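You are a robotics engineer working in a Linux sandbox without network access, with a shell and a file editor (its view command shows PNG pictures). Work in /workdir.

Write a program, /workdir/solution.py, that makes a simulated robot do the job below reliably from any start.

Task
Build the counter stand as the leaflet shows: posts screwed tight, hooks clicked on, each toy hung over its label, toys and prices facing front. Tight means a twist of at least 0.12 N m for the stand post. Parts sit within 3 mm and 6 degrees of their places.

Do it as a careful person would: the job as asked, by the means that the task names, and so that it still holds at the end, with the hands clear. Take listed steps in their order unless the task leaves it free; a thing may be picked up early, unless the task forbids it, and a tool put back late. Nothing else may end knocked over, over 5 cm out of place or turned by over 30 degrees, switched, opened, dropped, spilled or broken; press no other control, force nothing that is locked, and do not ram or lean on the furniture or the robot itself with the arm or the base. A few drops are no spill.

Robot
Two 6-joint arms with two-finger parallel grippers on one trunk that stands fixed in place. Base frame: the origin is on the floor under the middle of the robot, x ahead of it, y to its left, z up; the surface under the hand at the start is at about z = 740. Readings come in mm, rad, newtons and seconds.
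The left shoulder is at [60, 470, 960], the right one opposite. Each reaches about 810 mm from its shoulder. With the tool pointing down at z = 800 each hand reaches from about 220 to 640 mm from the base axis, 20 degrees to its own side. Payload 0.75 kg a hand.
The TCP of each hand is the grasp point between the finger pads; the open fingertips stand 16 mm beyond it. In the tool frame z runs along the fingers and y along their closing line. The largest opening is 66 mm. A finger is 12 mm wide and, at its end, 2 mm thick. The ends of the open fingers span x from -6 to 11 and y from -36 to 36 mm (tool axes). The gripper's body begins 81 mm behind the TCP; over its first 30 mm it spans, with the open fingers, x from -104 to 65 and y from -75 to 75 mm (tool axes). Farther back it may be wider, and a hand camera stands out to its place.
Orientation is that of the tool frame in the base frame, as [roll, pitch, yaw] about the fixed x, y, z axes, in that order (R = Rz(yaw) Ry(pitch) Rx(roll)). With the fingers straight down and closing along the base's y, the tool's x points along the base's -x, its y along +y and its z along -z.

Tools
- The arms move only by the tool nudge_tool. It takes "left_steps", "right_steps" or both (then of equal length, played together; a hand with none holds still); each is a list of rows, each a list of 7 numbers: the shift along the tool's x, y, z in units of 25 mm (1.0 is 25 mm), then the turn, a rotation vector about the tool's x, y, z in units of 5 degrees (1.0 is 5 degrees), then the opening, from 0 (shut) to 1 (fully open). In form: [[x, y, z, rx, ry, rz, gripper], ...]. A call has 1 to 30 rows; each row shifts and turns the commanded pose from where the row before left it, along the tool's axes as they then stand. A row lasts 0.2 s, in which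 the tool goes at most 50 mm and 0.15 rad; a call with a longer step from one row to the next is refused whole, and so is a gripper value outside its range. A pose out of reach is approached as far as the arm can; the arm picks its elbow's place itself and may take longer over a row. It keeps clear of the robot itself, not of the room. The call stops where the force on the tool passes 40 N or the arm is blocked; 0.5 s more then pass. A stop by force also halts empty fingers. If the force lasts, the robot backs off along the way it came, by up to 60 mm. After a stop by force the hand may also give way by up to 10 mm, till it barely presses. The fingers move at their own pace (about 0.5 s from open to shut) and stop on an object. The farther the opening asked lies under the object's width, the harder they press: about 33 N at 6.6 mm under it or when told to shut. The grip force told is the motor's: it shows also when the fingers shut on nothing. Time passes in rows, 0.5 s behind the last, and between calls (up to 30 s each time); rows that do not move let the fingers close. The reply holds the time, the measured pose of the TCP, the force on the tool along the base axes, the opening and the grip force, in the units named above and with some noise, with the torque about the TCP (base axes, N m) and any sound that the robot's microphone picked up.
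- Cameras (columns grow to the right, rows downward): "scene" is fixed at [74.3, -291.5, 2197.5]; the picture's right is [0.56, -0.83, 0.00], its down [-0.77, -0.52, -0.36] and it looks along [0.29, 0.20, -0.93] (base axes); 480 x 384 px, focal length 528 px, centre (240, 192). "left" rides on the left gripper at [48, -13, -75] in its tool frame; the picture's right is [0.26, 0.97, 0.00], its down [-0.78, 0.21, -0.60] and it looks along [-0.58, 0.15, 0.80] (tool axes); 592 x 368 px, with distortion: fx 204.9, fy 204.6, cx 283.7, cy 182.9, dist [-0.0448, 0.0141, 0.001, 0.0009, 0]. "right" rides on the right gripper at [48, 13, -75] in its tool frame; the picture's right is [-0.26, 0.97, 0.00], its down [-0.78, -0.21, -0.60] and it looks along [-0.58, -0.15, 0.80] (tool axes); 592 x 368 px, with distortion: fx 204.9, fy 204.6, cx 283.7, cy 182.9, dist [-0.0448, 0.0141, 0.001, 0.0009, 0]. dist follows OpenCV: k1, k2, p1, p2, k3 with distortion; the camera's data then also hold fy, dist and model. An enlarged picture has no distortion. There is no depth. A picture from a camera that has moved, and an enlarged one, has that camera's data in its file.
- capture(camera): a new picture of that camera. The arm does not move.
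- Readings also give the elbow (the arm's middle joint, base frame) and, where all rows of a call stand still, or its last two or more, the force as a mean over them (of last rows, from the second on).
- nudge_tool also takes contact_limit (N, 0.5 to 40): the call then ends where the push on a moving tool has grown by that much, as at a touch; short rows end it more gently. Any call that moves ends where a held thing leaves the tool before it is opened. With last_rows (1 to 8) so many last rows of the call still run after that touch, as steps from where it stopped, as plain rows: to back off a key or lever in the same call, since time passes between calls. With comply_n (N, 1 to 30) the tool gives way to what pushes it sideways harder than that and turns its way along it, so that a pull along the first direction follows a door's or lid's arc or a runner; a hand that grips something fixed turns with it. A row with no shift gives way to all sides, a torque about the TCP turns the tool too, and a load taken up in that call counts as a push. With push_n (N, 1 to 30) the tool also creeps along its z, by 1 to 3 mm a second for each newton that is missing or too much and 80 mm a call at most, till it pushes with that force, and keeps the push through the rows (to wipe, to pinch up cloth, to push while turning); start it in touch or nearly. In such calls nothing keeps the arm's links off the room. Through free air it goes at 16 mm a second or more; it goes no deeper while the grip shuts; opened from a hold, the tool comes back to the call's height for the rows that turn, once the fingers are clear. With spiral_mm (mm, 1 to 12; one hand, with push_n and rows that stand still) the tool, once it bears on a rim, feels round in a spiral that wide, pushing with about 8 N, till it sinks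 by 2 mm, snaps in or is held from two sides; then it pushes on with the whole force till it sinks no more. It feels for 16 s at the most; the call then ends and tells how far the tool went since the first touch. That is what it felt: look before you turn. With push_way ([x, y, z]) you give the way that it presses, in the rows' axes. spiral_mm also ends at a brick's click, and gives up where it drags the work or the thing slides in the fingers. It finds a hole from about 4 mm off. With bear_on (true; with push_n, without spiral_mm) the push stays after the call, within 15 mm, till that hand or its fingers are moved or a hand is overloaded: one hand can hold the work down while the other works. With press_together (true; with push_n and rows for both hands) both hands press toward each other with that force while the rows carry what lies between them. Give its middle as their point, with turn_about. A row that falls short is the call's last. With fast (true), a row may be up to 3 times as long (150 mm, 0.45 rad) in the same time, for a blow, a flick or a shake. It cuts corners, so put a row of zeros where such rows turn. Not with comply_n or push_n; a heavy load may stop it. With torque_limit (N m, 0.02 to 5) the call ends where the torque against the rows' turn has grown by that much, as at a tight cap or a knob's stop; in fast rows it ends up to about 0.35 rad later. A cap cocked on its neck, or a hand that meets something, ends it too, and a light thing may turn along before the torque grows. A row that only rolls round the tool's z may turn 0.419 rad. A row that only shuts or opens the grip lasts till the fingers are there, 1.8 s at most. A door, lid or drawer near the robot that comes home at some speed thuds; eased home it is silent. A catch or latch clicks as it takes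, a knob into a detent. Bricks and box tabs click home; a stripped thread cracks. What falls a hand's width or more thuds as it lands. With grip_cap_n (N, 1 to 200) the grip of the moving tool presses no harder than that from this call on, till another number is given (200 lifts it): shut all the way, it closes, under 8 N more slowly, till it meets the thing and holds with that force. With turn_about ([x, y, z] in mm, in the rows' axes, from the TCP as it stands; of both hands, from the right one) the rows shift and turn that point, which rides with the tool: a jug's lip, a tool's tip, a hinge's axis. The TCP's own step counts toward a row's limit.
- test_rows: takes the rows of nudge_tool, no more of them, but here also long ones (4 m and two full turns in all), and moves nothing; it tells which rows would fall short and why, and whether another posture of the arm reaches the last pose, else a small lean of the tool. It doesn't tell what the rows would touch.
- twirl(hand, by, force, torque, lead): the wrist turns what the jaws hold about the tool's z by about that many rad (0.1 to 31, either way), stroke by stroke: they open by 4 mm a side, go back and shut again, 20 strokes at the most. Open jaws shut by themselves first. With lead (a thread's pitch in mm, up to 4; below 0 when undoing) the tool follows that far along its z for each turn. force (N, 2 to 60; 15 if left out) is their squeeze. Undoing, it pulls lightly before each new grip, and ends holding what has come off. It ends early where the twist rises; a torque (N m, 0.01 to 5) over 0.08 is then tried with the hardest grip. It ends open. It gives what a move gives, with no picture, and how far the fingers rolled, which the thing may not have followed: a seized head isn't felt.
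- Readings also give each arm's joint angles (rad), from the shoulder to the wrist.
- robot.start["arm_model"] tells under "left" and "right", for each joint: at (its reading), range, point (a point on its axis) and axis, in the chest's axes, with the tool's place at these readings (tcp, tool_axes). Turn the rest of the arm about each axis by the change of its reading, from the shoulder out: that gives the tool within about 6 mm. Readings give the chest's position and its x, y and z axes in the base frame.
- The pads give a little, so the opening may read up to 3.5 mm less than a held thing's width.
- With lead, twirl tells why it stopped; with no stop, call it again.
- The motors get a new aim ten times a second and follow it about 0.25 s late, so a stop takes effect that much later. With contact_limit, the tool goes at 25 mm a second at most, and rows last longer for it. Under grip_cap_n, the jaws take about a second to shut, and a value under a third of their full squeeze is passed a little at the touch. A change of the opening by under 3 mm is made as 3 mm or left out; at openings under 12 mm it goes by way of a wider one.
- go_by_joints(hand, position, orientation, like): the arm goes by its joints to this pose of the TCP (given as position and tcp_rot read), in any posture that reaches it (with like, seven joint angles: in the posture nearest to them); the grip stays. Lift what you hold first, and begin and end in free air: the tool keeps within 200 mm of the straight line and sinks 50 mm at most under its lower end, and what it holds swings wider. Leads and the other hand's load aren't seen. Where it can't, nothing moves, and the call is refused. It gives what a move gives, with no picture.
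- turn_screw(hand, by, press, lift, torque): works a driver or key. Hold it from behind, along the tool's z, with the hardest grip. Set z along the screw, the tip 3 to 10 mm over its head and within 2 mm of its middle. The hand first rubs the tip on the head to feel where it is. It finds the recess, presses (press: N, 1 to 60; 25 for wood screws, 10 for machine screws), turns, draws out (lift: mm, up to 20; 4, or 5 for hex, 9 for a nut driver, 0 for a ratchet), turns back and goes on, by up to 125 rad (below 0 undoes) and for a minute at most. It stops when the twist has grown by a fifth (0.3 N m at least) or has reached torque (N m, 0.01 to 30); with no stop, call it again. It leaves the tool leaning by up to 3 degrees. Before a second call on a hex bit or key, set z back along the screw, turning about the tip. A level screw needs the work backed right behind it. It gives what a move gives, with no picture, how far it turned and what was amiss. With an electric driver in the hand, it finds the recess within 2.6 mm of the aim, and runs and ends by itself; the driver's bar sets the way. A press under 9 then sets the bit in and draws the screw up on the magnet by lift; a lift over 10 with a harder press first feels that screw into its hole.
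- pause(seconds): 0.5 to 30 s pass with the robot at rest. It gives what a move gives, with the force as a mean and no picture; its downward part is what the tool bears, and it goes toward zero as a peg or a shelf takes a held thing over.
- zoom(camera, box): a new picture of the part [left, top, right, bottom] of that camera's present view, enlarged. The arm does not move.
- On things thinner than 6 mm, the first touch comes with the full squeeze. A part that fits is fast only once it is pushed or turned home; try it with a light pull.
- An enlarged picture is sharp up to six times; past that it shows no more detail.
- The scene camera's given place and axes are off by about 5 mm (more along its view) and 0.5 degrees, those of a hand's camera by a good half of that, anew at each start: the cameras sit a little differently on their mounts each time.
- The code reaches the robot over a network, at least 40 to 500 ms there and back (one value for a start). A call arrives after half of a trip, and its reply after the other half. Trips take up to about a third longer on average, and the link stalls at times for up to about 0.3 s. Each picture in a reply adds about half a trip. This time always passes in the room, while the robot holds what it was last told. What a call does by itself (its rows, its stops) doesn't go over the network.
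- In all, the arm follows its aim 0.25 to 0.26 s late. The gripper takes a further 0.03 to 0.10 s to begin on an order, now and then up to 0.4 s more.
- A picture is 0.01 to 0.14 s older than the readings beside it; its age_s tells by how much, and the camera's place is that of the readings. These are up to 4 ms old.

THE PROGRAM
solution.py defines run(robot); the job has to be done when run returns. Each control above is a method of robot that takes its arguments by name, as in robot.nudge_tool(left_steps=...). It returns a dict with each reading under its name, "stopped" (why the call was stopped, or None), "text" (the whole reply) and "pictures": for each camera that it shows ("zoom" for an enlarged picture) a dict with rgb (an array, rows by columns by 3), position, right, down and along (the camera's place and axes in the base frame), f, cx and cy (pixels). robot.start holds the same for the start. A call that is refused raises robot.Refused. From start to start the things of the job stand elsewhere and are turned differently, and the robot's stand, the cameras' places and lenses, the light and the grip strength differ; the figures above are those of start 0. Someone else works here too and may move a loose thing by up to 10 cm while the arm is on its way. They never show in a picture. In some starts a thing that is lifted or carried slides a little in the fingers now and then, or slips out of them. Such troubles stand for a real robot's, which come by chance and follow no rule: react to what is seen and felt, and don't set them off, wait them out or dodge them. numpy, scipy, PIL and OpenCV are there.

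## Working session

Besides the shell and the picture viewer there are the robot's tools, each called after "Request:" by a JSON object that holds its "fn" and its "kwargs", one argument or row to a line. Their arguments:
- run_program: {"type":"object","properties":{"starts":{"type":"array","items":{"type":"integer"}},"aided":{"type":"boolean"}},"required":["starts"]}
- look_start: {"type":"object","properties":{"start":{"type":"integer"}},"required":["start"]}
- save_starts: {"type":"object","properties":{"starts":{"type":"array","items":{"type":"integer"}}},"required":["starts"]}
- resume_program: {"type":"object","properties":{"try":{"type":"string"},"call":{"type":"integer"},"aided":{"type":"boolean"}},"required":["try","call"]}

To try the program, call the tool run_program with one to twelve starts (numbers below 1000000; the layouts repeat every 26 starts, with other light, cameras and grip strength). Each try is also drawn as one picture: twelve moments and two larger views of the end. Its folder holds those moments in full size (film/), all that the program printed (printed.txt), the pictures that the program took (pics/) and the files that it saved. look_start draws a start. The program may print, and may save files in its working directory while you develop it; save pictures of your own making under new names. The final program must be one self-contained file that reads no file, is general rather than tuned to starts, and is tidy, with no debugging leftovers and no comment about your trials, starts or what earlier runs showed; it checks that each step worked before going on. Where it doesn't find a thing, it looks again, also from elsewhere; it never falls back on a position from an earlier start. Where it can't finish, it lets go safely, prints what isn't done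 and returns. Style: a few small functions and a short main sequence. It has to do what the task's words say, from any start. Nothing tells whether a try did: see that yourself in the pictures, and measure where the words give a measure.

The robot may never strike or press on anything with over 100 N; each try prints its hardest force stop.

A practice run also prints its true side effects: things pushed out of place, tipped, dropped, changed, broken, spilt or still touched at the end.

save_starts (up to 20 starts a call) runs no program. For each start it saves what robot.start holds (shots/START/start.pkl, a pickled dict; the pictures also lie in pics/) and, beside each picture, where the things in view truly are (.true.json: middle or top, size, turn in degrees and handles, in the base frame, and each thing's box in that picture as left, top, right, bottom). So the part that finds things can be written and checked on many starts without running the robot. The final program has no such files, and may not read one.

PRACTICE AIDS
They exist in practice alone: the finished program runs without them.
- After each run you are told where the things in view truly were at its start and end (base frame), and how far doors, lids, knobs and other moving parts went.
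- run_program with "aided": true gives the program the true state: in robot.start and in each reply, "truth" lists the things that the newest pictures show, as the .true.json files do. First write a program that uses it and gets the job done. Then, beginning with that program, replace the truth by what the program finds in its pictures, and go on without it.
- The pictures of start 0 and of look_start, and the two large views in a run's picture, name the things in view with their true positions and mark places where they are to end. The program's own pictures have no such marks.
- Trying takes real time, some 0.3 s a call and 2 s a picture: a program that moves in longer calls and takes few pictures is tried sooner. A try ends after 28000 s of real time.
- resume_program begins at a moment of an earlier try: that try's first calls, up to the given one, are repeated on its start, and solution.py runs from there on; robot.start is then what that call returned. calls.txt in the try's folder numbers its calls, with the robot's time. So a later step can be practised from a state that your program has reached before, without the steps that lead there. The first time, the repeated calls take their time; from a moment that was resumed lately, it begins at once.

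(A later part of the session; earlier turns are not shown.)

```bash
cd /workdir; cat src/50_arm*
```

```text
# ------------------------------------------------------------------------------------------------------- the arms

AXES = [2, 1, 1, 2, 1, 2]
LINKS = pose([(0, 0, 0), (0, 0, 0), (59.55, 0, 300), (0, 0, 300), (0, 0, 0), (0, 0, 0), (0, 0, 199.7)])
SPINS = np.pad(np.cross(np.eye(3), np.eye(3)[AXES, None]), [(0, 0), (0, 1), (0, 1)])
LOWEST, HIGHEST = np.array([-2.4, -1.5, 0.55, -3.0, 0.22, -3.0]), np.array([2.4, 1.2, 2.85, 3.0, 2.15, 3.0])
SWAY = np.array([600, 600, 450, 200, 250, 150])
STIFFNESS = np.array([43, 265, 227, 78, 37, 10.4]) * 1000
WEIGHTS = [(1, 7.8, (20, 0, 200)), (2, 4.9, (0, 0, 100)), (3, 3.9, (0, 0, -50)), (5, 6.9, (-9, 0, 91))]
SHOULDERS = box([60], (470, -470), [960])
CAMERA_PLACES = {"left": (48.2, -13.0, -74.8), "right": (48.05, 12.55, -75.4)}
WOBBLE = scatter(0.45, 0.08)
WIDEST = 66.0


def bends(joints):
    joints = joints[..., None, None]
    return np.eye(4) + np.sin(joints) * SPINS + (1 - np.cos(joints)) * (SPINS @ SPINS)


def chain(links, joints):
    """The poses of the six links and of the tool."""
    turns, poses = bends(joints), [np.eye(4)]
    for k in range(6):
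        poses.append(poses[-1] @ links[k] @ turns[..., k, :, :])
    return poses[1:] + [poses[-1] @ links[6]]


def joints_for(tool):
    """Joint angles of an ideal arm, elbow up and wrist bent forward, for a tool pose given from its shoulder."""
    x, y, z = np.moveaxis(tool[..., :3, 3] - LINKS[6, 2, 3] * tool[..., :3, 2], -1, 0)
    upper, fore, crook = norm(LINKS[2, :3, 3]), LINKS[3, 2, 3], np.arctan2(LINKS[2, 0, 3], LINKS[2, 2, 3])
    elbow = np.arccos(np.clip((x * x + y * y + z * z - upper ** 2 - fore ** 2) / (2 * upper * fore), -1, 1))
    lean = np.arctan2(np.hypot(x, y), z) - np.arctan2(fore * np.sin(elbow), upper + fore * np.cos(elbow))
    joints = np.stack([np.arctan2(y, x), lean - crook, elbow + crook, 0 * x, 0 * x, 0 * x], -1)
    rest = chain(LINKS, joints)[2][..., :3, :3].swapaxes(-1, -2) @ tool[..., :3, :3]
    joints[..., 3] = np.arctan2(rest[..., 1, 2], rest[..., 0, 2])
    joints[..., 4] = np.arccos(rest[..., 2, 2].clip(-1, 1))
    joints[..., 5] = np.arctan2(rest[..., 2, 1], -rest[..., 2, 0])
    return joints


def levers(links, point):
    """The joints' torques for a unit force at a point and for a unit torque."""
    axes = np.stack([link[..., :3, axis] for link, axis in zip(links, AXES)], -2)
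    return np.cross(axes, point[..., None, :] - np.stack([link[..., :3, 3] for link in links[:6]], -2)), axes


def leeway(joints):
    """How far, in rad, the joints are from their ends, and the wrist from coming over the shoulder."""
    lean, elbow = joints[..., 1], joints[..., 2]
    ahead = 0.2 * np.cos(lean) + np.sin(lean) + np.sin(lean + elbow) - 0.27
    return np.minimum(np.minimum(joints - LOWEST, HIGHEST - joints).min(-1), ahead)


def finger_balls():
    depths, *sides = np.array([(-z, *xs, *ys) for z, xs, ys in FINGER_SECTIONS]).T
    balls, z = [], 14.0
    while z > -75:
        left, right, inner, outer = (np.interp(-z, depths, side) for side in sides)
        r = (outer - inner) / 2
        balls += [(x, inner + r, z, r)
                  for x in np.linspace(left + 0.7 * r, right - 0.7 * r, 2 + int((right - left) / (2 * r + 3)))]
        z -= r + 2
    return np.vstack([balls, np.multiply(balls, [1, -1, 1, 1])])


FINGER_BALLS = finger_balls()
PALM_BALLS = np.array([*((x, y, -92, 19) for x in (-18, 8) for y in range(-63, 64, 21)),
                       *((x, y, z, 20) for x, z in [(51, -85), (45, -105), (-90, -106), (-90, -122), (-60, -108)]
                         for y in both(13)), *((-8, 0, z, 40) for z in (-125, -160, -200))], float)


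def hand_balls(width):
    fingers = FINGER_BALLS + np.sign(FINGER_BALLS) * [0, 0.5, 0, 0] * np.asarray(width)[..., None, None]
    return np.concatenate([fingers, 0 * fingers[..., :1, :] + PALM_BALLS], -2)


def hand_shapes(tool, width):
    return [(PALM, tool)] + [(finger, tool @ pose(y * Y)) for finger, y in zip(FINGERS, both(width / 2))]


def moved(transform, balls):
    centres = apply(transform, balls[..., :3])
    return np.concatenate([centres, 0 * centres[..., :1] + balls[..., 3:]], -1)


def clearance(balls, obstacles, enough=30.0):
    """For each set of balls, its least distance from the obstacles (shape, pose), but no more than `enough`."""
    flat = balls.reshape(-1, 4)
    gaps, columns = np.full(len(flat), enough), flat.T.copy()
    reach = columns[3] + enough
    for shape, placed in obstacles:
        axes = placed[:3, :3]
        middle, half = axes @ shape.middle + placed[:3, 3], abs(axes) @ (shape.high - shape.middle)
        near = np.flatnonzero(abs(columns[2] - middle[2]) < reach + half[2])
        for k in (1, 0):
            near = near[abs(columns[k, near] - middle[k]) < reach[near] + half[k]]
        if len(near):
            found = shape.distance((flat[near, :3] - placed[:3, 3]) @ axes) - flat[near, 3]
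            gaps[near] = np.minimum(gaps[near], found)
    return gaps.reshape(balls.shape[:-1]).min(-1)


def straighten(path, clear_part):
    """Cuts those corners of a path that can be cut."""
    for _ in range(2):
        rest, path = np.vstack([np.linspace(a, b, 4)[:-1] for a, b in itertools.pairwise(path)]), [path[-1]]
        while len(rest):
            first = next((k for k, joints in enumerate(rest[:-1]) if clear_part(path[-1], joints) == 1), len(rest) - 1)
            path, rest = [*path, rest[first]], rest[:first]


class Camera(Frame):
    def __init__(self, belief, name, data, arm=None):
        self.name, self.arm, self.told = name, arm, camera_pose(data)
        self.focal, self.centre = data["f"], np.array([data["cx"], data["cy"]])
        self.size = np.array(data["rgb"].shape[1::-1])
        if arm:
            self.told = pose(CAMERA_PLACES[name], turn_of(inv(arm.tool.pose) @ self.told))
        super().__init__(belief, arm and arm.tool, self.told, scatter(2.5, 0.3) if arm else scatter((5, 5, 10), 0.5))

    def covers(self, point):
        x, y, z = apply(inv(self.pose), point)
        return (np.abs([x, y]) * self.focal < 0.65 * self.size * z).all()


class Arm:
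    """An arm whose true geometry is learnt from pictures, and whose sag and stiction are learnt as it moves."""

    def __init__(self, world, side):
        self.world, self.side, self.sign = world, side, 1 if side == "left" else -1
        self.shoulder = pose(SHOULDERS[int(side == "right")])
        self.links = [Frame(world.belief, None, self.shoulder, scatter(7, (0.4, 0.4, 1)))]
        for link, axis, offset in zip(LINKS[1:], AXES[1:], (0.7, 0.7, 3, 3, 3)):
            cov = scatter(1, 0.2 + offset * np.eye(3)[axis])
            self.links.append(Frame(world.belief, self.links[-1], link, cov))
        self.tool = Frame(world.belief, self.links[-1], LINKS[6], WOBBLE)
        self.tips = Body(world.belief, "fingertips", FINGERTIPS)
        self.tips.put(self.tool, np.eye(4), scatter(0.1, 0.2))
        self.read(world.robot.start)
        self.camera = Camera(world.belief, side, world.robot.start["pictures"][side], self)
        self.aim, self.astray, self.goal = self.reading, True, self.joints
        self.opening, self.held = WIDEST, None
        self.give = np.array([[0, -1.5, -1, 0, 0, 0], [0, -2.4, -2.7, -13, -7, 0], [4.5, 11, 6.7, 2, 2, 5]]).T / 1000
        self.give_cov = np.eye(3) * (abs(self.give[:, None]) / 4 + [0.002, 0, 0]) ** 2

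    def read(self, reply):
        turn = Rotation.from_euler("xyz", reply[self.side + "_tcp_rot"]).as_rotvec()
        self.reading, self.width = pose(reply[self.side + "_position"], turn), reply[self.side + "_width"]
        self.moment, self.squeeze = reply[self.side + "_moment"], reply[self.side + "_gripper_force"]
        self.force = np.array(reply[self.side + "_wrist_force"])
        self.bend_to(self.reading)

    def bend_to(self, reading):
        self.joints = joints_for(inv(self.shoulder) @ reading)
        for link, bend in zip(self.links, bends(self.joints)):
            link.joint = bend

    @property
    def other(self):
        return next(arm for arm in self.world.arms if arm is not self)

    @property
    def carried(self):
        """The held part, and any that clings to it."""
        return [part for part in self.world.parts if part.parent is self.tool]

    def release(self):
        """Notes that the hand is empty. What it still seemed to carry will have to be looked for."""
        for part in self.carried:
            part.hang_on(None)
            part.known = False
        self.held = None

    def poses(self, joints):
        return chain([frame.local for frame in (*self.links, self.tool)], joints)

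    def solve(self, tool):
        """Joint angles for true tool poses; those out of reach come out with no leeway."""
        back = inv(self.links[0].local)
        joints = ideal = joints_for(back @ tool)
        for _ in range(3):
            joints = (joints + ideal - joints_for(back @ self.poses(joints)[6]) + np.pi) % (2 * np.pi) - np.pi
        return np.where(leeway(ideal)[..., None] > -0.12, joints, ideal)

    def shapes(self, joints=None, width=None):
        links = self.poses(self.joints if joints is None else joints)
        hand = hand_shapes(links[6], self.width if width is None else width)
        return [(UPPER_ARM, links[1]), (FOREARM, links[3])] + hand

    def obstacles(self):
        return self.world.obstacles(*self.carried) + self.other.shapes()

    def room(self, joints, obstacles, width=None, load=None):
        """How far the arm, and the balls of a load in its tool, stay from the obstacles and from the arm itself."""
        links = self.poses(joints)
        hand = moved(links[6], hand_balls(self.width if width is None else width))
        if load is not None:
            hand = np.concatenate([moved(links[6], load), hand], -2)
        fore = moved(links[3], np.array([(0, 0, z, 40) for z in range(-300, 0, 50)]))
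        inside = (hand[..., :-3, :3] - links[3][..., None, :3, 3]) @ links[3][..., :3, :3] - FOREARM.middle
        own = (abs(inside) - FOREARM.high + FOREARM.middle).max(-1) - hand[..., :-3, 3] + 20
        return np.minimum(clearance(np.concatenate([hand, fore], -2), obstacles), own.min(-1))

    def effort(self, steps, obstacles, widths, least=0.8):
        """How awkward it is for the tool to pass through these poses in turn; infinite where it cannot."""
        joints = self.solve(np.array(steps))
        ease, swing = leeway(joints).min(0), abs(np.diff(joints, axis=0)).max((0, -1))
        able, gaps = (ease > 0) & (swing < 0.9), np.zeros(ease.shape)
        if able.any():
            gaps[able] = self.room(joints[:, able], obstacles, np.broadcast_to(widths, able.shape)[able]).min(0)
        costs = 3 * np.exp(-ease.clip(0) / 0.2) + swing + 4 * np.exp((least - gaps.clip(least)) / 3)
        return np.where(able & (gaps > least), costs, np.inf)

    def load(self):
        return np.vstack([moved(part.local, part.kind.balls) for part in self.carried]) if self.held else None

    def give_terms(self, joints, ways):
        links = chain(LINKS, joints)
        gravity = sum(-weight * levers(links, apply(links[k], point))[0][..., 2] * (np.arange(6) <= k)
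                      for k, weight, point in WEIGHTS) / 1000
        return np.stack(np.broadcast_arrays(1.0, gravity, ways), -1)

    def command(self, joints, ways=0.0):
        """What the motors have to be told for joints that move these ways to get to these angles."""
        return joints + (self.give * self.give_terms(joints, ways)).sum(-1)

    def aim_for(self, commands):
        return self.shoulder @ chain(LINKS, commands)[6]

    def play(self, commands):
        aims = [self.aim]
        for aim in self.aim_for(commands):
            aims.extend(line(aims[-1], aim, 49)[1:])
        steps = inv(aims[:-1]) @ np.array(aims[1:])
        rows = np.c_[steps[:, :3, 3] / 25, turn_of(steps) / (5 * DEG), np.full(len(steps), self.opening / WIDEST)]
        for some in np.array_split(rows, 1 + (len(rows) - 1) // 30):
            self.send(some.tolist())
        self.aim = aims[-1]

    def send(self, rows):
        reply = self.world.call("nudge_tool", **{self.side + "_steps": rows})
        if reply["stopped"] or "out of reach" in reply["text"]:
            self.halt(reply["stopped"] or f"the {self.side} arm fell short")

    def halt(self, reason):
        self.aim, self.astray, self.goal = self.reading, True, self.joints
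        raise Mishap(reason)

    def grip(self, opening):
        self.opening = float(np.clip(opening, 0, WIDEST))
        self.send([[0.0] * 6 + [self.opening / WIDEST]])

    def open_to(self, opening):
        if abs(opening - self.opening) > 1:
            self.grip(opening)

    def follow(self, path, pace=40.0, free=True, push=0.0):
        """Goes along a path of joint angles at `pace` mm a row. `push` is added to the motors' aims on the way."""
        path = np.vstack([np.linspace(a, b, 16) for a, b in itertools.pairwise(path)])
        tools = chain(LINKS, path)[6]
        steps = twist_of(inv(tools[:-1]) @ tools[1:])
        lengths = np.max([norm(steps[:, :3], axis=1), 330 * norm(steps[:, 3:], axis=1),
                          200 * abs(np.diff(path, axis=0)).max(1)], 0) + 1e-6
        gone = np.cumsum(lengths) - lengths / 2
        rows = np.r_[0, np.cumsum(lengths / np.minimum(pace, 10 + np.minimum(gone, gone[-1] - gone)))]
        times = np.linspace(0, rows[-1], 2 + int(rows[-1]))
        joints = np.array([np.interp(times, rows, column) for column in path.T]).T
        ways = np.tanh(np.diff(joints, axis=0) / 0.0003)
        commands = self.command(np.vstack([joints, joints[[-1] * 3]]), np.vstack([ways[0], ways, ways[[-1, -1]], 0 * ways[0]]))
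        commands[1:-1] += push
        self.play(commands)
        if abs(self.joints - joints[-1])[:3].max() > 0.15:
            self.halt(f"the {self.side} arm is not where it was sent")
        self.goal = joints[-1]
        self.arrive(norm(joints[-1] - joints[0]), ways[-1], free)

    def arrive(self, distance, ways, free):
        """Forgets what held only for the last posture, and learns from where the joints came to rest."""
        kept = np.exp(-distance / 0.8)
        self.tool.local = LINKS[6] @ screw(kept * twist_of(inv(LINKS[6]) @ self.tool.local))
        self.tool.fade(kept)
        self.tool.loosen((1 - kept ** 2) * WOBBLE)
        self.give_cov[:, 0, 0] += (1 - kept ** 2) * 0.0015 ** 2 + 0.0004 ** 2
        if free and norm(self.force) < 9:
            terms = self.give_terms(self.goal, ways)
            shared = (self.give_cov @ terms[..., None])[..., 0]
            gain = shared * (abs(ways) > 0.8)[:, None] / ((shared * terms).sum(1) + 0.0025 ** 2)[:, None]
            self.give += gain * (self.goal - self.joints).clip(-0.02, 0.02)[:, None]
            self.give_cov -= gain[..., None] * shared[:, None]

    def glide(self, tool, pace=12.0, free=True):
        """Moves the tool along a straight line."""
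        path = self.solve(line(self.tool.pose, tool, 10))
        if leeway(path).min() < -0.03 or abs(np.diff(path, axis=0)).max() > 0.5:
            raise NoWay(f"the {self.side} arm cannot follow a straight line here")
        self.follow(path, pace, free)

    def press(self, force, point, wiggle):
        """Pushes for a moment with a force (N) at a point, circling by so many mm round the line of the push."""
        links = self.poses(self.goal)
        circle = self.solve(pose(wiggle * apply(facing(0 * Z, force, (1, 2, 3)), compass(6))) @ links[6])
        self.follow(np.vstack([self.goal, circle, self.goal]), 2, False, levers(links, point)[0] @ force / STIFFNESS)

    def settle(self, tool, point=(0, 0, 0), within=1.2):
        """Brings the tool, in free air, to a pose near by, until the given point of it is there."""
        for _ in range(5):
            miss = inv(tool) @ self.tool.pose
            if norm(apply(miss, point) - point, axis=-1).max() < within and norm(turn_of(miss)) < within / 120:
                return
            self.glide(tool)
            within *= 1.1
        if norm((self.tool.pose - tool)[:3, 3]) > 9:
            raise Mishap(f"the {self.side} hand is held up")

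    def detour(self, joints, spread):
        """A random posture near the given one, mostly with the hand higher up and drawn back."""
        if RANDOM.random() < spread / 3:
            return (joints + RANDOM.normal((0, -0.2, 0, 0, 0, 0), 170 / SWAY)).clip(LOWEST + 0.05, HIGHEST - 0.05)
        tool = self.poses(joints)[6] @ pose(RANDOM.uniform(-50, 0) * Z, RANDOM.normal(0, 0.2 * spread, 3))
        return self.solve(pose(RANDOM.normal((-20, 0, 70 - 30 * spread), 10 + 70 * spread)) @ tool)

    def route(self, goal):
        """A clear path of joint angles to the goal. Trees of paths grow from both ends till they meet."""
        ends, load, groups = np.array([self.joints, goal]), self.load(), {}
        for obstacle in self.obstacles():
            groups.setdefault(self.room(ends, [obstacle], load=load).min() < 0, []).append(obstacle)
        tools, end_gaps = self.poses(ends)[6], np.array([self.room(ends, group, load=load) for group in groups.values()])

        def clear_part(start, end):
            joints = np.linspace(start, end, int(norm((end - start) * SWAY) / 18) + 3)[1:]
            away = norm(self.poses(joints)[6][:, None, :3, 3] - tools[:, :3, 3], axis=2)
            clear = leeway(joints) > min(leeway(ends).min(), 0) - 0.05
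            for group, gaps in zip(groups.values(), end_gaps):
                needed = np.minimum(np.minimum(gaps - 1, 0.7 * gaps) + 0.2 * (away - 30).clip(0), 25).min(1)
                clear &= self.room(joints, group, load=load) > np.minimum(needed, caution * needed)
            return 1 if clear.all() else 0.8 * clear.argmin() / len(clear)

        trees = [ends[:1]], [ends[1:]]
        for k in range(700 if end_gaps[:, 1].min() > -3 else 0):
            near, far, caution = trees[k % 2], trees[1 - k % 2], np.interp(k, (100, 600), (1, 0.4))
            target = self.detour(near[RANDOM.integers(len(near))][-1], min(k / 30, 1)) if k else ends[0]
            if k and leeway(target) < 0:
                continue
            for tree in (near, far):
                path = tree[norm(([path[-1] for path in tree] - target) * SWAY, axis=1).argmin()]
                part = clear_part(path[-1], target)
                target = path[-1] + part * (target - path[-1])
                tree.append(np.vstack([path, target]))
            if part == 1:
                return straighten(np.vstack([trees[0][-1][:-1], trees[1][-1][::-1]]), clear_part)
        raise NoWay(f"no clear way for the {self.side} arm")

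    def park(self):
        goal = self.solve(facing((40, 250 * self.sign, 1120), -Z, self.sign * X))
        if abs(goal - self.joints).max() > 0.1:
            self.travel(goal)

    def duck(self, eye, spots):
        """If the arm hides many of the spots from the eye, takes it to a place over the trunk where it hides few."""
        if hidden(spots, eye, self.shapes()).mean() > 0.05:
            postures = RANDOM.uniform(LOWEST + 0.05, HIGHEST - 0.05, (3000, 6)) * [1, 1, 1, 0, 1, 0]
            x, y = self.poses(postures)[6][:, :2, 3].T
            postures = postures[(abs(x) < 200) & (abs(y) < 600) & (leeway(postures) > 0.04)]
            self.travel(min([self.joints, *postures[self.room(postures, self.obstacles()) > 29]],
                            key=lambda joints: hidden(spots, eye, self.shapes(joints)).sum()))

    def travel(self, goal):
        """Goes through free air to the given joint angles."""
        if self.astray:
            command = self.command(self.joints)
            self.aim, self.astray = self.aim_for(command), False
            like = np.insert(command * np.where(np.equal(AXES, 2), -self.sign, 1), 2, 0)
            self.world.call("go_by_joints", hand=self.side, position=self.aim[:3, 3].tolist(), like=like.tolist(),
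                            orientation=Rotation.from_matrix(self.aim[:3, :3]).as_euler("xyz").tolist())
        self.follow(self.route(goal))
```

```bash
cd /workdir; cat src/80_h*
```

```text
# --------------------------------------------------------------------------------- picking, handing over, setting in

NUDGE = scatter((1.5, 1.5, 0), (0, 0, 0.4))
SLIP = scatter((7, 1.5, 7), (6, 9, 6))
SWINGS = pose(10 * Z, np.arange(-100, 101, 20)[:, None] * DEG * Y) @ pose(-10 * Z)


def pick_costs(world, part, obstacles):
    """The cost of each grip on a part that lies on the table, by arm, skew, turn and grip, and the tool poses."""
    kind, skews = part.kind, part.kind.skews[:, None, None]
    tips = part.pose @ kind.grips @ pose(8 * Z)
    tools = tips @ pose(turn=skews[..., None] * (X if kind is CARDS else tips[..., 2, :3])) @ pose(-8 * Z)
    steps = [tools @ BACK, tools @ pose(-20 * Z), tools, pose(40 * Z) @ tools]
    costs = np.array([arm.effort(steps, obstacles, opening_for(kind.widths + 16 * abs(skews))) for arm in world.arms])
    costs += np.where((kind.costs < MAKESHIFT) | (part.pose[2, 2] > 0.9), kind.costs, np.inf)
    return costs + (2 if kind is CARDS else 8) * abs(skews), tools


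def seat_costs(arm, part, grips, widths, least=0.8):
    """The cost of setting a part into its seat with each of some grips."""
    tools, obstacles = [step @ grips for step in part.way(25)], arm.world.obstacles(part)
    return arm.effort(tools + [tools[-1] @ BACK], obstacles, opening_for(widths), least)


def costs_to_go(world, part):
    """For each arm and grip, the least cost of getting the part into its seat, by handovers if need be."""
    kind = part.kind
    costs = np.array([seat_costs(arm, part, kind.grips, kind.widths).min(0) for arm in world.arms])
    costs += np.where(kind.costs < MAKESHIFT, kind.costs, np.inf)
    for _ in range(3):
        costs = np.minimum(costs, (kind.handovers + costs[::-1, None]).min(2))
    return costs


def reach_for(arm, body, grip, opening):
    """Brings the open fingers round a body, looking on the way whether it is still there."""
    world = arm.world
    arm.open_to(opening)
    arm.travel(arm.solve(body.pose @ grip @ BACK))
    body.loosen(NUDGE, pose(body.middle))
    for back in (45, 18):
        arm.settle(body.pose @ grip @ pose(-back * Z), within=back / 12)
        seen = world.look(arm.camera, (body.pose @ grip)[:3, 3], 75, body)[0] or world.glimpse(body)
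        if not seen and body not in arm.other.carried:
            body.known = False
            raise Mishap(f"the {body.name} is not where it was")
        if norm(turn_of(inv(arm.tool.pose) @ body.pose @ grip)) > 25 * DEG:
            raise Mishap(f"the {body.name} lies another way round")
    arm.settle(body.pose @ grip, within=1.8)


def close_on(arm, part, grip, width):
    arm.grip(0)
    note('GRIP', part.name, width, arm.width, arm.squeeze)  # DEV
    if not 0.9 * width - 2 < arm.width < width + 7:
        part.known = part in arm.other.carried
        let_go(arm, width)
        raise Mishap(f"the fingers missed the {part.name}")
    part.put(arm.tool, inv(grip), scatter((2.5, 1, 2.5), (3, 4, 3)), arm.tool.pose)
    arm.held = part


def let_go(arm, width=0):
    arm.release()
    arm.grip(opening_for(max(width, arm.width + 1)))
    arm.glide(arm.tool.pose @ BACK, free=False)


def is_buried(world, part):
    others = [(other.shape, other.pose) for other in world.parts if other.known and other is not part]
    return clearance(moved(drop_way(12, 18, 24, 30) @ part.pose, part.kind.balls), others).min() < -2


def tip_up(arm, card, grip, angle):
    """Raises a card's edge on the lower finger, till it can lie in line with the fingers and press on nothing."""
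    tool = arm.tool.pose @ pose(50 * abs(angle) * np.sign(arm.tool.pose[2, 1]) * Y)
    tracks = moved(line(card.pose, tool @ inv(grip), 30), CARDS.balls).swapaxes(0, 1)
    sinks = (tracks[:, 0, 2] - tracks[:, -1, 2])[clearance(tracks, arm.world.things(card)) < -1]
    note('TIP', sinks.max(initial=0).round())  # DEV
    arm.glide(pose(sinks.max(initial=0) * Z) @ tool)


def lift(arm, part, buried=False):
    """Takes a part clear: back out of its seat, out from under what lies on it, or else straight up."""
    world = arm.world
    if part.lag(0) < 20:
        for step in part.way(10)[-2::-1]:
            if part.lag(-1) < norm((step - part.way()[-1])[:3, 3]):
                arm.glide(pose((step - part.pose)[:3, 3]) @ arm.tool.pose, 8, free=False)
        return
    if buried:
        shifts = np.linspace(0.2, 1, 9)[:, None, None] * (75 * compass(16) + 10 * Z)
        gaps = clearance(moved(pose(shifts) @ part.pose, part.kind.balls), world.things(part), 10)
        costs = arm.effort(pose(shifts) @ arm.tool.pose, arm.obstacles(), arm.width) - gaps.sum(0)
        note('PULL', costs)  # DEV
        if costs.min() < np.inf:
            arm.glide(pose(shifts[-1, costs.argmin()]) @ arm.tool.pose, 8, free=False)
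    arm.glide(pose(40 * Z) @ arm.tool.pose, free=False)


def pick(world, part, later):
    """Picks a part up, minding what each arm and grip will cost `later`. Returns the arm."""
    if not part.known:
        locate(world, part)
    kind, (costs, tools) = part.kind, pick_costs(world, part, world.obstacles())
    costs += np.broadcast_to(later, (2, len(kind.widths)))[:, None, None]
    approaches = (tools @ BACK)[..., :3, 3]
    costs += sum(5 * np.exp(-norm(approaches - tried, axis=-1) / 40) for tried in part.approaches)
    side, skew, turn, grip = np.unravel_index(costs.argmin(), costs.shape)
    note('PICK', part.name, side, skew, turn, grip, costs.min().round(1), np.isfinite(costs).sum(), kind.grips[0, grip, :3, 3], kind.grips[0, grip, :3, 2])  # DEV
    if costs.min() == np.inf:
        raise NoWay(f"no hand gets at the {part.name}")
    arm, angle, width = world.arms[side], kind.skews[skew], kind.widths[grip]
    part.approaches += (approaches[skew, turn, grip],)
    arm.other.park()
    reach_for(arm, part, inv(part.pose) @ tools[skew, turn, grip], opening_for(width + 16 * abs(angle)))
    neighbours = {card: inv(part.pose) @ card.pose for card in world.cards_touching(part)}
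    buried = bool(neighbours) or is_buried(world, part)
    if angle and kind is CARDS:
        tip_up(arm, part, kind.grips[turn, grip], angle)
    close_on(arm, part, kind.grips[turn, grip], width)
    lift(arm, part, buried)
    for card, beside in neighbours.items():
        see_if_clinging(arm, card, beside)
    return arm


def see_if_clinging(arm, card, beside):
    """Looks whether a card that touched the held one has come along with it."""
    before = card.pose
    card.put(arm.tool, arm.held.local @ beside, scatter(6, 7))
    if not arm.world.glimpse(card):
        card.put(None, before, scatter(3, 2))
    note('CLING', card.parent is not None)  # DEV


def fetch(world, part, later=0):
    """Gets a part into a hand, and has the other hand pull off what clings to it. Returns the arm."""
    arm = world.holder(part) or pick(world, part, later)
    for card in 3 * arm.carried:
        if card is not part and card in arm.carried and hand_over(arm, card) is not arm:
            put_down(arm.other)
    return arm


def meeting(giver, part, grip, width):
    """The giver's joint angles at which the other hand best takes the part with this grip, and the cost."""
    taker, count = giver.other, 2500
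    places = RANDOM.uniform((300, -160, 860), (520, 160, 1120), (count, 3))
    gives = facing(places, RANDOM.normal((0.3, -giver.sign, -0.3), 0.6, (count, 3)), RANDOM.normal(0, 1, (count, 3)))
    takes = gives @ part.local @ grip
    ease = np.minimum(leeway(giver.solve(gives)), leeway(taker.solve(takes)))
    gives, takes = (tools[np.argsort(-ease)[:250]] for tools in (gives, takes))
    obstacles = giver.world.obstacles(*giver.carried)
    costs = giver.effort([gives, gives @ BACK], obstacles, giver.width, 22) + gives[:, 2, 3] / 100
    costs += taker.effort([takes, takes @ BACK], obstacles, width, 22)
    costs += np.where(clearance(moved(gives, giver.load()), obstacles) > 22, 0, np.inf)
    costs += norm(giver.solve(gives) - giver.joints, axis=1) / 4
    return giver.solve(gives[costs.argmin()]), costs.min()


def hand_over(giver, part, later=0):
    """Passes a part to the other hand, unless it turns out to have swung. Returns the arm that then holds it."""
    world, taker, kind = giver.world, giver.other, part.kind
    beside = [(other.shape, inv(part.local) @ other.local) for other in giver.carried if other is not part]
    costs = kind.handover_costs(inv(part.local), giver.width, beside) + later
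    options = []
    for turn, grip in zip(*np.unravel_index(np.argsort(costs, axis=None)[:12], costs.shape)):
        joints, cost = meeting(giver, part, kind.grips[turn, grip], kind.widths[grip])
        options.append((cost + costs[turn, grip], joints, kind.grips[turn, grip], kind.widths[grip]))
    cost, joints, grip, width = min(options, key=lambda option: option[0])
    note('HANDOVER', part.name, costs.min().round(1), np.array([o[0] for o in options]).round(), grip[:3, 3], grip[:3, 2])  # DEV
    if cost == np.inf:
        raise NoWay(f"the {part.name} cannot be handed over")
    taker.park()
    giver.travel(joints)
    _, closing, ahead, place = (part.pose @ grip)[:3].T
    if not examine(giver, part, [part.middle], closing * np.sign(closing @ (taker.tool.pose[:3, 3] - place)) - ahead):
        return giver
    reach_for(taker, part, grip, opening_for(width))
    close_on(taker, part, inv(part.pose) @ taker.tool.pose, width)
    if part is giver.held:
        let_go(giver)
    else:
        giver.glide(pose(80 * unit(giver.held.middle - part.middle)) @ giver.tool.pose, 5, free=False)
    return taker


def examine(arm, part, spots, way, tools=()):
    """Measures how a part lies in the fingers, from where the other hand is not in the way of some tool poses.

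    Returns whether it lies about as it was believed to.
    """
    world, camera, radius, believed = arm.world, arm.other.camera, part.shape.radius, part.local
    kept_free = [shape for tool in tools for shape in arm.shapes(arm.solve(tool))]
    part.loosen(scatter((3, 0.3, 3), (1, 6, 1)), arm.tool.pose)
    for widely in (False, True, True):
        world.view(arm.other, np.array(spots), way, 120 + radius + 40 * widely, kept_free)
        picture = world.snap(camera, part.middle, 25 + radius * (1 + widely))
        if widely:
            world.choose(camera, picture, part, [(arm.tool, swung, SLIP, arm.tool.pose) for swung in SWINGS @ believed])
        if world.measure(camera, picture, part):
            world.look(arm.camera, part.middle, 25 + radius, part)
            return part.shape.mismatch(believed, part.local) < 20 * DEG
        part.local = believed
        spots, way = [*spots, part.middle], unit(way) + RANDOM.normal(0, 0.5, 3)
    put_down(arm)
    raise Mishap(f"the {part.name} does not show in the fingers")


def resting_poses(arm, part, count=30000):
    """Random poses on the table, with their costs, in which a held part nearly rests and the hand stays above it."""
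    tilts = RANDOM.normal(0, (1, 1, 0), (800, 3)) * RANDOM.uniform(-0.1, 1, (800, 1)).clip(0)
    rests = RANDOM.integers(min(len(part.shape.rests), 2 if part.kind is CARDS else 3), size=len(tilts))
    places, hand = pose(turn=tilts) @ part.shape.rests[rests], hand_balls(opening_for(arm.width + 8))
    places[:, 2, 3] += arm.world.base.pose[2, 3] + 1 - apply(places, np.vstack(part.shape.ends))[..., 2].min(1)
    clear = clearance(moved(places @ inv(part.local), hand), FURNITURE[:1]) > 0
    costs = np.where(clear, 10 * norm(tilts, axis=1) + 3 * rests, np.inf)
    chosen, yaws = RANDOM.choice(np.argsort(costs)[:30], count), RANDOM.uniform(0, 2 * np.pi, (count, 1))
    places = pose(RANDOM.uniform((230, -520, 0), (780, 660, 0), (count, 3)), yaws * Z) @ places[chosen]
    in_reach = leeway(arm.solve(places @ inv(part.local))) > 0.15
    return places[in_reach], costs[chosen][in_reach]


def put_down(arm, reserved=()):
    """Lays the held part on a free spot of the table."""
    world, part = arm.world, arm.held
    balls, (places, costs) = part.kind.balls, resting_poses(arm, part)
    things = [*world.things(*arm.carried), *world.stand_to_be(world.base.pose), *reserved]
    for every, count in ((len(balls) // 8, 1500), (2, 500)):
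        gaps = clearance(moved(places, balls[::every]), things + FURNITURE[1:] + world.brinks, 45)
        kept = np.argsort(np.where(gaps > 5, costs - gaps / 3, np.inf))[:count]
        places, costs, gaps = places[kept], costs[kept], gaps[kept]
    tools, opening = places @ inv(part.local), opening_for(arm.width + 8)
    costs += np.where(gaps > 5, -gaps / 3, np.inf)
    costs += arm.effort([pose(50 * Z) @ tools, tools, tools @ BACK], FURNITURE + things, opening, 0)
    if costs.min() == np.inf:
        raise NoWay(f"there is no room to put the {part.name} down")
    note('DOWN', part.name, np.isfinite(costs).sum(), costs.min().round(1), gaps[costs.argmin()].round(), places[costs.argmin(), :3, 3].round(), places[costs.argmin(), 2, :3].round(2))  # DEV
    arm.other.park()
    arm.travel(arm.solve(pose(50 * Z) @ tools[costs.argmin()]))
    arm.glide(tools[costs.argmin()], 6, free=False)
    part.put(None, part.pose, scatter(4, 3), pose(part.middle))
    let_go(arm)
    part.known = part.kind is not CARDS and world.glimpse(part)


def carry_to_seat(arm, part):
    """Brings a held part before its seat, by handovers if need be. Returns the arm that then holds it."""
    world, turns = arm.world, part.kind.turns
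    for _ in range(7):
        costs = seat_costs(arm, part, turns @ inv(part.local), arm.width, -1)
        note('SEAT', costs.min().round(1))  # DEV
        if costs.min() == np.inf or part.kind.cost_of(inv(part.local)) >= MAKESHIFT:
            arm = hand_over(arm, part, costs_to_go(world, part)[world.arms.index(arm.other)])
            continue
        part.relabel(inv(turns[costs.argmin()]))
        arm.other.park()
        arm.travel(arm.solve(part.way(25)[0] @ inv(part.local)))
        tools, front = part.way() @ inv(part.local), [0, -0.7 * arm.sign, 0.4] - world.base.pose[:3, 1]
        steady = examine(arm, part, apply(part.way()[0], part.kind.spots), front, [*tools[[0, -1]], tools[-1] @ BACK])
        if steady and seat_costs(arm, part, inv(part.local)[None], arm.width, -1) < np.inf:
            return arm
    raise Mishap(f"no grip gets the {part.name} to its seat")


def line_up(arm, part):
    """Brings a held part, by sight, to where its way into the seat begins."""
    world, spots = arm.world, part.kind.spots
    world.base.loosen(NUDGE)
    if not world.glimpse(world.base):
        raise Mishap("the base is not where it was")
    for cameras in ([arm.other.camera, world.scene], [arm.other.camera, arm.camera, world.scene]):
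        for spot, camera in itertools.product(apply(part.way()[0], spots), cameras):
            world.look(camera, spot, 70, part, *part.mates)
        arm.settle(part.way()[0] @ inv(part.local), apply(part.local, spots))


def lag_at(arm, part, step):
    """Looks how far a held part lags behind a step of its way."""
    part.loosen(scatter((3, 0.3, 3), (1, 3, 1)), arm.tool.pose)
    arm.world.base.loosen(NUDGE / 4)
    for camera in (arm.other.camera, arm.camera):
        arm.world.look(camera, part.middle, part.shape.radius + 25, part, *part.mates)
    note('STEP', step, misfit(part), arm.force)  # DEV
    return part.lag(step)


def slide_in(arm, part):
    """Slides a part home. Where it sticks, it is coaxed on by pushing and wiggling."""
    kind = part.kind
    for step, ahead in enumerate(unit(np.diff(part.way()[:, :3, 3], axis=0)), 1):
        arm.glide(part.way()[step] @ inv(part.local), 5, free=False)
        forces = [kind.force, kind.force / 2]
        while (lag := lag_at(arm, part, step)) > kind.jam / 2 and forces:
            arm.press(forces.pop() * ahead, apply(part.pose, kind.spots.mean(0)), 2)
        if lag > kind.jam:
            return


def leave_in_seat(arm, part):
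    """Lets go of a part that is in far enough to drop home, and else takes it back out. Returns whether it was in."""
    if part.lag(-1 if part.kind is CARDS else 1) > part.kind.jam:
        lift(arm, part)
        return False
    part.take_as_seated()
    let_go(arm)
    return True


def set_in(arm, part):
    for _ in range(3):
        line_up(arm, part)
        slide_in(arm, part)
        if leave_in_seat(arm, part):
            return
    raise Mishap(f"the {part.name} jams")


def looks_seated(world, part, slack):
    """Looks, from several sides if need be, whether a part sits in its seat. None if it does not show at all."""
    radius, verdict = part.shape.radius, None
    for way in (None, (0.5, -1, 0.5), (-0.5, -1, 0.7), (0, -1, 0.3)):
        part.loosen(scatter(2, 100 / radius), pose(part.middle))
        world.base.loosen(NUDGE)
        if way:
            arm = world.free_arm(part.middle)
            arm.other.park()
            world.view(arm, part.middle, world.base.pose[:3, :3] @ way, 140 + radius)
        seen = [world.look(arm.camera, part.middle, radius + 40, *part.mates, part)[-1] for arm in world.arms
                if arm.camera.covers(part.middle) and norm(arm.camera.pose[:3, 3] - part.middle) < 300 + radius]
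        if any(seen) and (verdict := part.sits(slack)):
            break
    return verdict


def check_seated(world, part):
    if not (verdict := looks_seated(world, part, part.kind.slack)):
        part.hang_on(None)
        part.known, part.done = verdict is not None, False
        raise Mishap(f"the {part.name} does not sit in its seat")


def recover(arm, dropped):
    """After a mishap, frees a hand from the stand, and notes it if the part that it held is gone."""
    if part := arm.held:
        at_seat = part.lag(0) < 15
        if dropped or arm.width < 0.9 * part.kind.widths.min() - 2:
            if at_seat:
                part.take_as_seated()
            arm.release()
        elif at_seat:
            leave_in_seat(arm, part)
    if not arm.held and arm.opening == 0:
        arm.grip(opening_for(arm.width))


def attempt(world, step, *arguments):
    """Whether a step worked. If not, the empty hands draw back and what may have moved is no longer trusted."""
    try:
        step(world, *arguments)
        return True
    except (Mishap, ValueError, IndexError, cv2.error) as mishap:
        print("Mishap:", mishap)
        if not isinstance(mishap, Mishap): note('CRASH', traceback.format_exc())  # DEV
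        dropped = "left the tool" in str(mishap)
        note('MISHAP', mishap, [arm.width for arm in world.arms])  # DEV
    for arm in world.arms:
        with contextlib.suppress(Mishap):
            recover(arm, dropped)
    for arm in 2 * sorted(world.arms, key=lambda arm: arm.held is not None):
        with contextlib.suppress(Mishap):
            arm.park()
    with contextlib.suppress(Mishap):
        locate(world, world.base)
        for rack in [body for body in world.bodies if body.known and body.shape in RACKS]:
            rack.loosen(16 * NUDGE)
            world.look(world.scene, rack.middle, rack.shape.radius + 30, rack)
    return False
```

```bash
cd /workdir; cat src/70_k* src/90_m*
```

```text
# ------------------------------------------------------------------------------------------- how parts are handled

BACK = pose(-45 * Z)
MAKESHIFT = 10  # A grip that costs so much serves for picking up only.


def pinches(point, closing, ahead, tilts, width, cost=0.0, depth=8.0):
    """Grips (tool pose, width, cost) whose tips reach `depth` mm past a point, tilted about the closing line."""
    return [(facing(point, apply(pose(turn=tilt * DEG * closing), ahead), side * closing)
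             @ pose((-3.5, 0, depth - 15.5)), width, cost) for tilt in tilts for side in both(1)]


def opening_for(width):
    return np.minimum(width + 13, WIDEST)


class Kind:
    """A sort of part: its grips, its `way` into its seat, and the `spots` that meet the seat within `slack`.

    It may be pushed on with `force`, and has jammed if it then still lags by `jam` mm. In picking it up, the hand
    may be askew by one of the angles `skews`, since the part lines itself up as the fingers shut.
    """

    def __init__(self, shape, grips, way, spots, slack=4.5, force=9.0, jam=9.0, skews=(0,)):
        self.shape, self.balls, self.way, self.spots = shape, shape.balls(9), way, np.array(spots, float)
        self.turns, self.slack, self.force, self.jam, self.skews = shape.turns, slack, force, jam, np.array(skews) * DEG
        tools, widths, costs = (np.array(column) for column in zip(*grips))
        hands = moved(tools @ pose(-Z * [[[0]], [[15]], [[30]]]), hand_balls(opening_for(widths)))
        kept = clearance(hands, [(shape, np.eye(4))]).min(0) > 1.5
        self.grips, self.widths, self.costs = self.turns[:, None] @ tools[kept], widths[kept], costs[kept]

    def cost_of(self, grip):
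        """The cost of the listed grip that is nearest to the given one."""
        return self.costs[norm(self.grips[..., :3, 3] - grip[:3, 3], axis=2).min(0).argmin()]

    def handover_costs(self, grip, width, beside=()):
        """For each grip of a second hand, how near it comes to the hand that has the given grip, or to other things."""
        giver = [part for back in (0, 20, 45) for part in hand_shapes(grip @ pose(-back * Z), opening_for(width))]
        hands = moved(np.array([self.grips, self.grips @ pose(-25 * Z)]), hand_balls(opening_for(self.widths)))
        gaps = clearance(hands, [*giver, *hand_shapes(grip, width), *beside], 16).min(0)
        return np.where(gaps > 5, 6 - gaps / 8 + self.costs, np.inf)

    def handovers(self):
        return np.array([self.handover_costs(*grip).min(0) for grip in zip(self.grips[0], self.widths)])


class Part(Body):
    """A body that a `step` of the leaflet puts at the pose `seat` of its `host`, where it meets its `mates`."""
    done, tries, turned, approaches = False, 0, 0.0, ()

    def __init__(self, belief, step, name, kind, host, seat, mates=()):
        super().__init__(belief, name, kind.shape)
        self.kind, self.host, self.seat, self.home, self.other_mates = kind, host, seat, host.home @ seat, mates
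        self.step, self.spread, self.propped = step, 4.0, 0.7 if kind.shape is PRICE else 9.0

    @property
    def mates(self):
        return self.other_mates or [self.host]

    def way(self, run_up=0):
        """The poses by which the part goes into its seat, after one that lies `run_up` mm before them."""
        steps = self.kind.way
        if run_up:
            steps = np.array([pose(run_up * unit(steps[0, :3, 3] - steps[1, :3, 3])) @ steps[0], *steps])
        return self.host.pose @ steps @ self.seat

    def offset(self, goal):
        """How far the spots that meet the seat lie from where they would be in the given pose."""
        spots = self.kind.spots
        return norm(apply(goal @ self.kind.turns, spots) - apply(self.pose, spots), axis=2).max(1).min()

    def lag(self, step):
        """How far the part is from that stretch of its way which begins at a step."""
        return min(map(self.offset, line(*self.way()[[step, -1]], 2)))

    def take_as_seated(self):
        self.put(self.host, self.seat, scatter(1.5, 80 / self.shape.radius))

    def sits(self, slack):
        seat = self.host.pose @ self.seat
        tilt = norm(seat[:3, 2] - self.pose[:3, 2]) if self.shape is POST else self.shape.mismatch(seat, self.pose)
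        note('SITS', self.name, misfit(self))  # DEV
        return self.offset(seat) < slack and tilt < 6 * DEG

    def read_print(self, picture, placed, screens):
        """Adds up how the part looks, for each flip that keeps its outline and each design, and takes the best flip."""
        middle, read = self.shape.middle * Z, {CARD: read_card, PRICE: read_price}.get(self.shape)
        side = unit(inv(placed)[:3, 3] - middle)[1]
        if not read or abs(side) < 0.25 or self.done:
            return
        rgb, shows = face_in(picture, self.shape, placed, screens)
        if shows.mean() < 0.35:
            return
        scores = np.array([read(rgb[::up, ::up], shows[::up, ::up], front == (side < 0))
                           for up in (1, -1) for front in (True, False)])
        if scores.max() > 0.3:
            looks = self.looks + scores * shows.mean()
            flip = looks.max(1).argmax()
            note('  PRINT', self.name, flip, scores[flip], scores.max(1))  # DEV
            self.looks = looks[np.arange(4) ^ flip]
            self.relabel(pose(middle, np.pi * [0 * X, Z, Y, X][flip]) @ pose(-middle))


def post_grips():
    for z, width, cost in ((50, 20, 0), (120, 20, 1.5), (185, 12, 3)):
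        for tilt in (-30, 0, 20, 35, 50, 60):
            yield from pinches(z * Z, Y, X, [tilt], width, cost, 8 + abs(tilt) / 15)
    yield from pinches(13 * Z, Y, X, (30, 36, 39, 42), 28, 4, 6)


def bar_grips():
    for x in (-85, -42, -18, 0, 18, 42, 85):
        yield from pinches((x, -11.75, 12), Y, -Z, (-45, -38, -20, 0, 20, 38, 45), 3.5, abs(x) / 30, 7)
    for x, side in itertools.product((-85, -42, 0, 42, 85), both(1)):
        yield from pinches((x, -11.75, 11), Z, side * Y, (-35, 0, 35), 22, 1 + abs(x) / 60)
    for x, aside in itertools.product(STUDS, (-0.2, 0, 0.2)):
        yield from pinches((x, 0, 37), unit((1, aside, 0)), -Z, range(-140, 141, 20), 20, MAKESHIFT + 9 * abs(aside), 9)


def header_grips():
    for x in range(-100, 101, 25):
        yield from pinches((x, 0, 48), Y, -Z, (0, 20, 32, 42), 4, abs(x) / 30, 13)


def hook_grips():
    for roll in np.linspace(-112.5, 112.5, 11):
        closing, ahead = apply(pose(turn=roll * DEG * Y), [X, -Z])
        for y in (-30, -56):
            yield from pinches((0, y, 11.8), closing, ahead, (-40, -20, 0, 20, 40), 3, abs(roll) / 100 - y / 60, 6)
    for side in both(1):
        yield from pinches((side * 7, 0, -6), Y, -side * X, range(-60, 61, 20), 10.6, 2, 4)
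    yield from pinches((0, -81.3, 22), Y, -Z, (-90, -45, 0, 45, 90), 2.7, 2, 5)
    yield from pinches((0, 0, -6), X, -Z, range(-180, 1, 30), 24, 1, 6)


def card_grips():
    for side in both(1):
        for x, z, tilts, cost in ((26, 47, range(-45, 136, 15), 0), (26, 32, range(45, 136, 15), 0),
                                  (30, -49, range(90, 211, 15), 1), (31, -5, (60, 90, 120), 2)):
            yield from pinches((side * x, 0, z), side * Y, -Z, tilts, 1.6, cost, 7 - 2 * cost)
    yield from pinches((0, 0, -50), Y, Z, (-30, 0, 30), 1.6, 2, 4)
    yield from pinches((0, -12, -13), X, Y, (-40, 0, 40), 46, 4, 7)


def price_grips():
    for x in (-15, 0, 15):
        yield from pinches((x, 0, 17), Y, -Z, range(-100, 101, 10), 11, abs(x) / 15, 7)
    yield from pinches((0, 0, 17), X, -Z, [*range(-60, 61, 10), *range(90, 271, 30)], 52, 1.5, 3)


def drop_way(*heights):
    return pose(np.outer(heights, Z))


POSTS = Kind(POST, post_grips(), drop_way(17, 2), [(0, 0, 0)], slack=8, jam=7.5)
BARS = Kind(BAR, bar_grips(), drop_way(82, 52, 25, 0), [(x, 0, 0) for x in STUDS])
HEADERS = Kind(HEADER, header_grips(), drop_way(31, 5, 0), [(x, 0, 0) for x in STUDS])
HOOKS = Kind(HOOK, hook_grips(), drop_way(26, 0), [(0, 0, -15)], skews=(0, -15, 15, -30, 30))
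PRICES = Kind(PRICE, price_grips(), drop_way(20, -1), [(0, 0, 0)], force=6, jam=11.5, skews=(0, -15, 15, -30, 30))
CARDS = Kind(CARD, card_grips(), pose([(0, -46, 8), (0, -38, 8), (0, -24, 3), (0, 0, 2)]), [(0, 0, 43)],
             force=1.5, skews=(0, -20, 20, -35, 35, -45, 45))
# --------------------------------------------------------------------------------------------------------- the job

PATIENCE = 7


def lay_out(world):
    """Lists the things on the table, each part with its seat."""
    part = functools.partial(Part, world.belief)
    base = world.base = Body(world.belief, "base", BASE)
    posts = [part(2, "post", POSTS, base, pose((x, 42, 12))) for x in STUDS]
    bar = part(3, "bar", BARS, base, pose((0, 42, 154)), posts)
    hooks = [part(4, "hook", HOOKS, bar, pose((x, -11.75, 22), 1.5 * DEG * X)) for x in SLOTS]
    hanging = pose((0, -38, -13), 6 * DEG * X) @ pose(-47 * Z)
    cards = [part(step, "toy card", CARDS, hook, hanging) for step, hook in zip((5, 5, 6, 6), hooks)]
    prices = [part(7, "price holder", PRICES, hook, pose((0, -81.35, 13.2))) for hook in hooks]
    header = part(8, "header", HEADERS, base, pose((0, 42, 208)), [*posts, bar])
    leaflet, *racks = Body(world.belief, "leaflet", LEAFLET), *(Body(world.belief, "rack", rack) for rack in RACKS)
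    world.parts = [*posts, bar, *hooks, *cards, *prices, header]
    world.bodies = [base, leaflet, header, bar, *racks, *posts, *cards, *prices, *hooks]


def explore(world):
    world.wanted.update(world.bodies)
    for arm in world.arms:
        with contextlib.suppress(NoWay):
            arm.glide(pose(max(1100 - arm.tool.pose[2, 3], 20) * Z) @ arm.tool.pose, free=False)
    locate(world, world.base)
    calibrate(world, 430, [(-0.3, 0.4, 1), (-0.7, 0.1, 1), (-0.3, 0.8, 1)])
    find(world, [body for body in world.bodies if not body.known])


def next_part(world):
    """The part whose turn it is. Each card is first given to the hook over its label."""
    hooks, cards = ([part for part in world.parts if part.kind is kind] for kind in (HOOKS, CARDS))
    looks = [card.looks[0] * np.ones(len(hooks)) for card in cards]
    for card, slot in zip(cards, linear_sum_assignment(looks, maximize=True)[1]):
        card.host, card.step = hooks[slot], 5 + slot // 2
    return min((part for part in world.parts if not part.done), default=None, key=lambda part: (
        part.step, not world.holder(part), part.tries // 2, world.bodies.index(part.host)))


def install(world, part):
    """Gets a part from wherever it is into its seat, and fastens it."""
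    if not world.base.known:
        locate(world, world.base)
    if any(arm.held not in (None, part) for arm in world.arms):
        withdraw(world)
    if part.parent is not (host := part.host):
        arm = carry_to_seat(fetch(world, part, costs_to_go(world, part)), part)
        if next_part(world) is not part or part.host is not host:
            raise Mishap("the card belongs on another hook")
        world.heard = ""
        set_in(arm, part)
    if not part.turned:
        check_seated(world, part)
    if part.kind is POSTS:
        screw_tight(world, part)
    if part.kind is HOOKS:
        click_on(world, part)
    part.put(part.host, part.seat, scatter((1, 0.3, 0.3), (1.5, 1, 1)) if part.kind is HOOKS else scatter(0.2, 0.15))
    part.done = True


def assemble(world, last_step):
    """Whether all parts up to a step of the leaflet could be put on."""
    while (part := next_part(world)) and part.step <= last_step:
        if part.tries == PATIENCE:
            return False
        checkpoint(world, str(DBG.n)); note('INSTALL', part.name, world.parts.index(part), part.tries)  # DEV
        if attempt(world, install, part):
            continue
        part.tries += 1
        neighbours = sorted(set(world.loose_parts) - {part}, key=lambda other: norm(other.middle - part.middle))
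        if part.tries == 4:
            attempt(world, withdraw)
        elif part in world.loose_parts and part.tries in (3, 5) and neighbours and norm(neighbours[0].middle - part.middle) < 130:
            clear_away(world, neighbours[0])
    return True


def build(world):
    if bad_for_posts(world.base.pose) > 45:
        place_base(world)
    attempt(world, calibrate, 240, [(-1, 0.2, 1), (-0.6, 1, 0.6), (-1, -0.3, 0.5), (0, 0, 1), (-1, 0.5, 0.4)])
    make_room(world, [world.base.pose])
    if assemble(world, 7) and bad_for_header(world.base.pose) > 60:
        place_base(world)
    assemble(world, 8)
    for part in [part for part in world.parts if part.done and part.kind in (CARDS, PRICES)]:
        attempt(world, check_seated, part)
    assemble(world, 8)


def run(robot):
    world = World(robot)
    lay_out(world)
    if any(attempt(world, explore) for _ in range(3)):
        checkpoint(world, 'seen'); report(world)  # DEV
        build(world)
    any(attempt(world, withdraw) for _ in range(3))
    missing = [part.name for part in world.parts if not part.done]
    print("Not done: " + ", ".join(missing) if missing else "The stand is built.")
```

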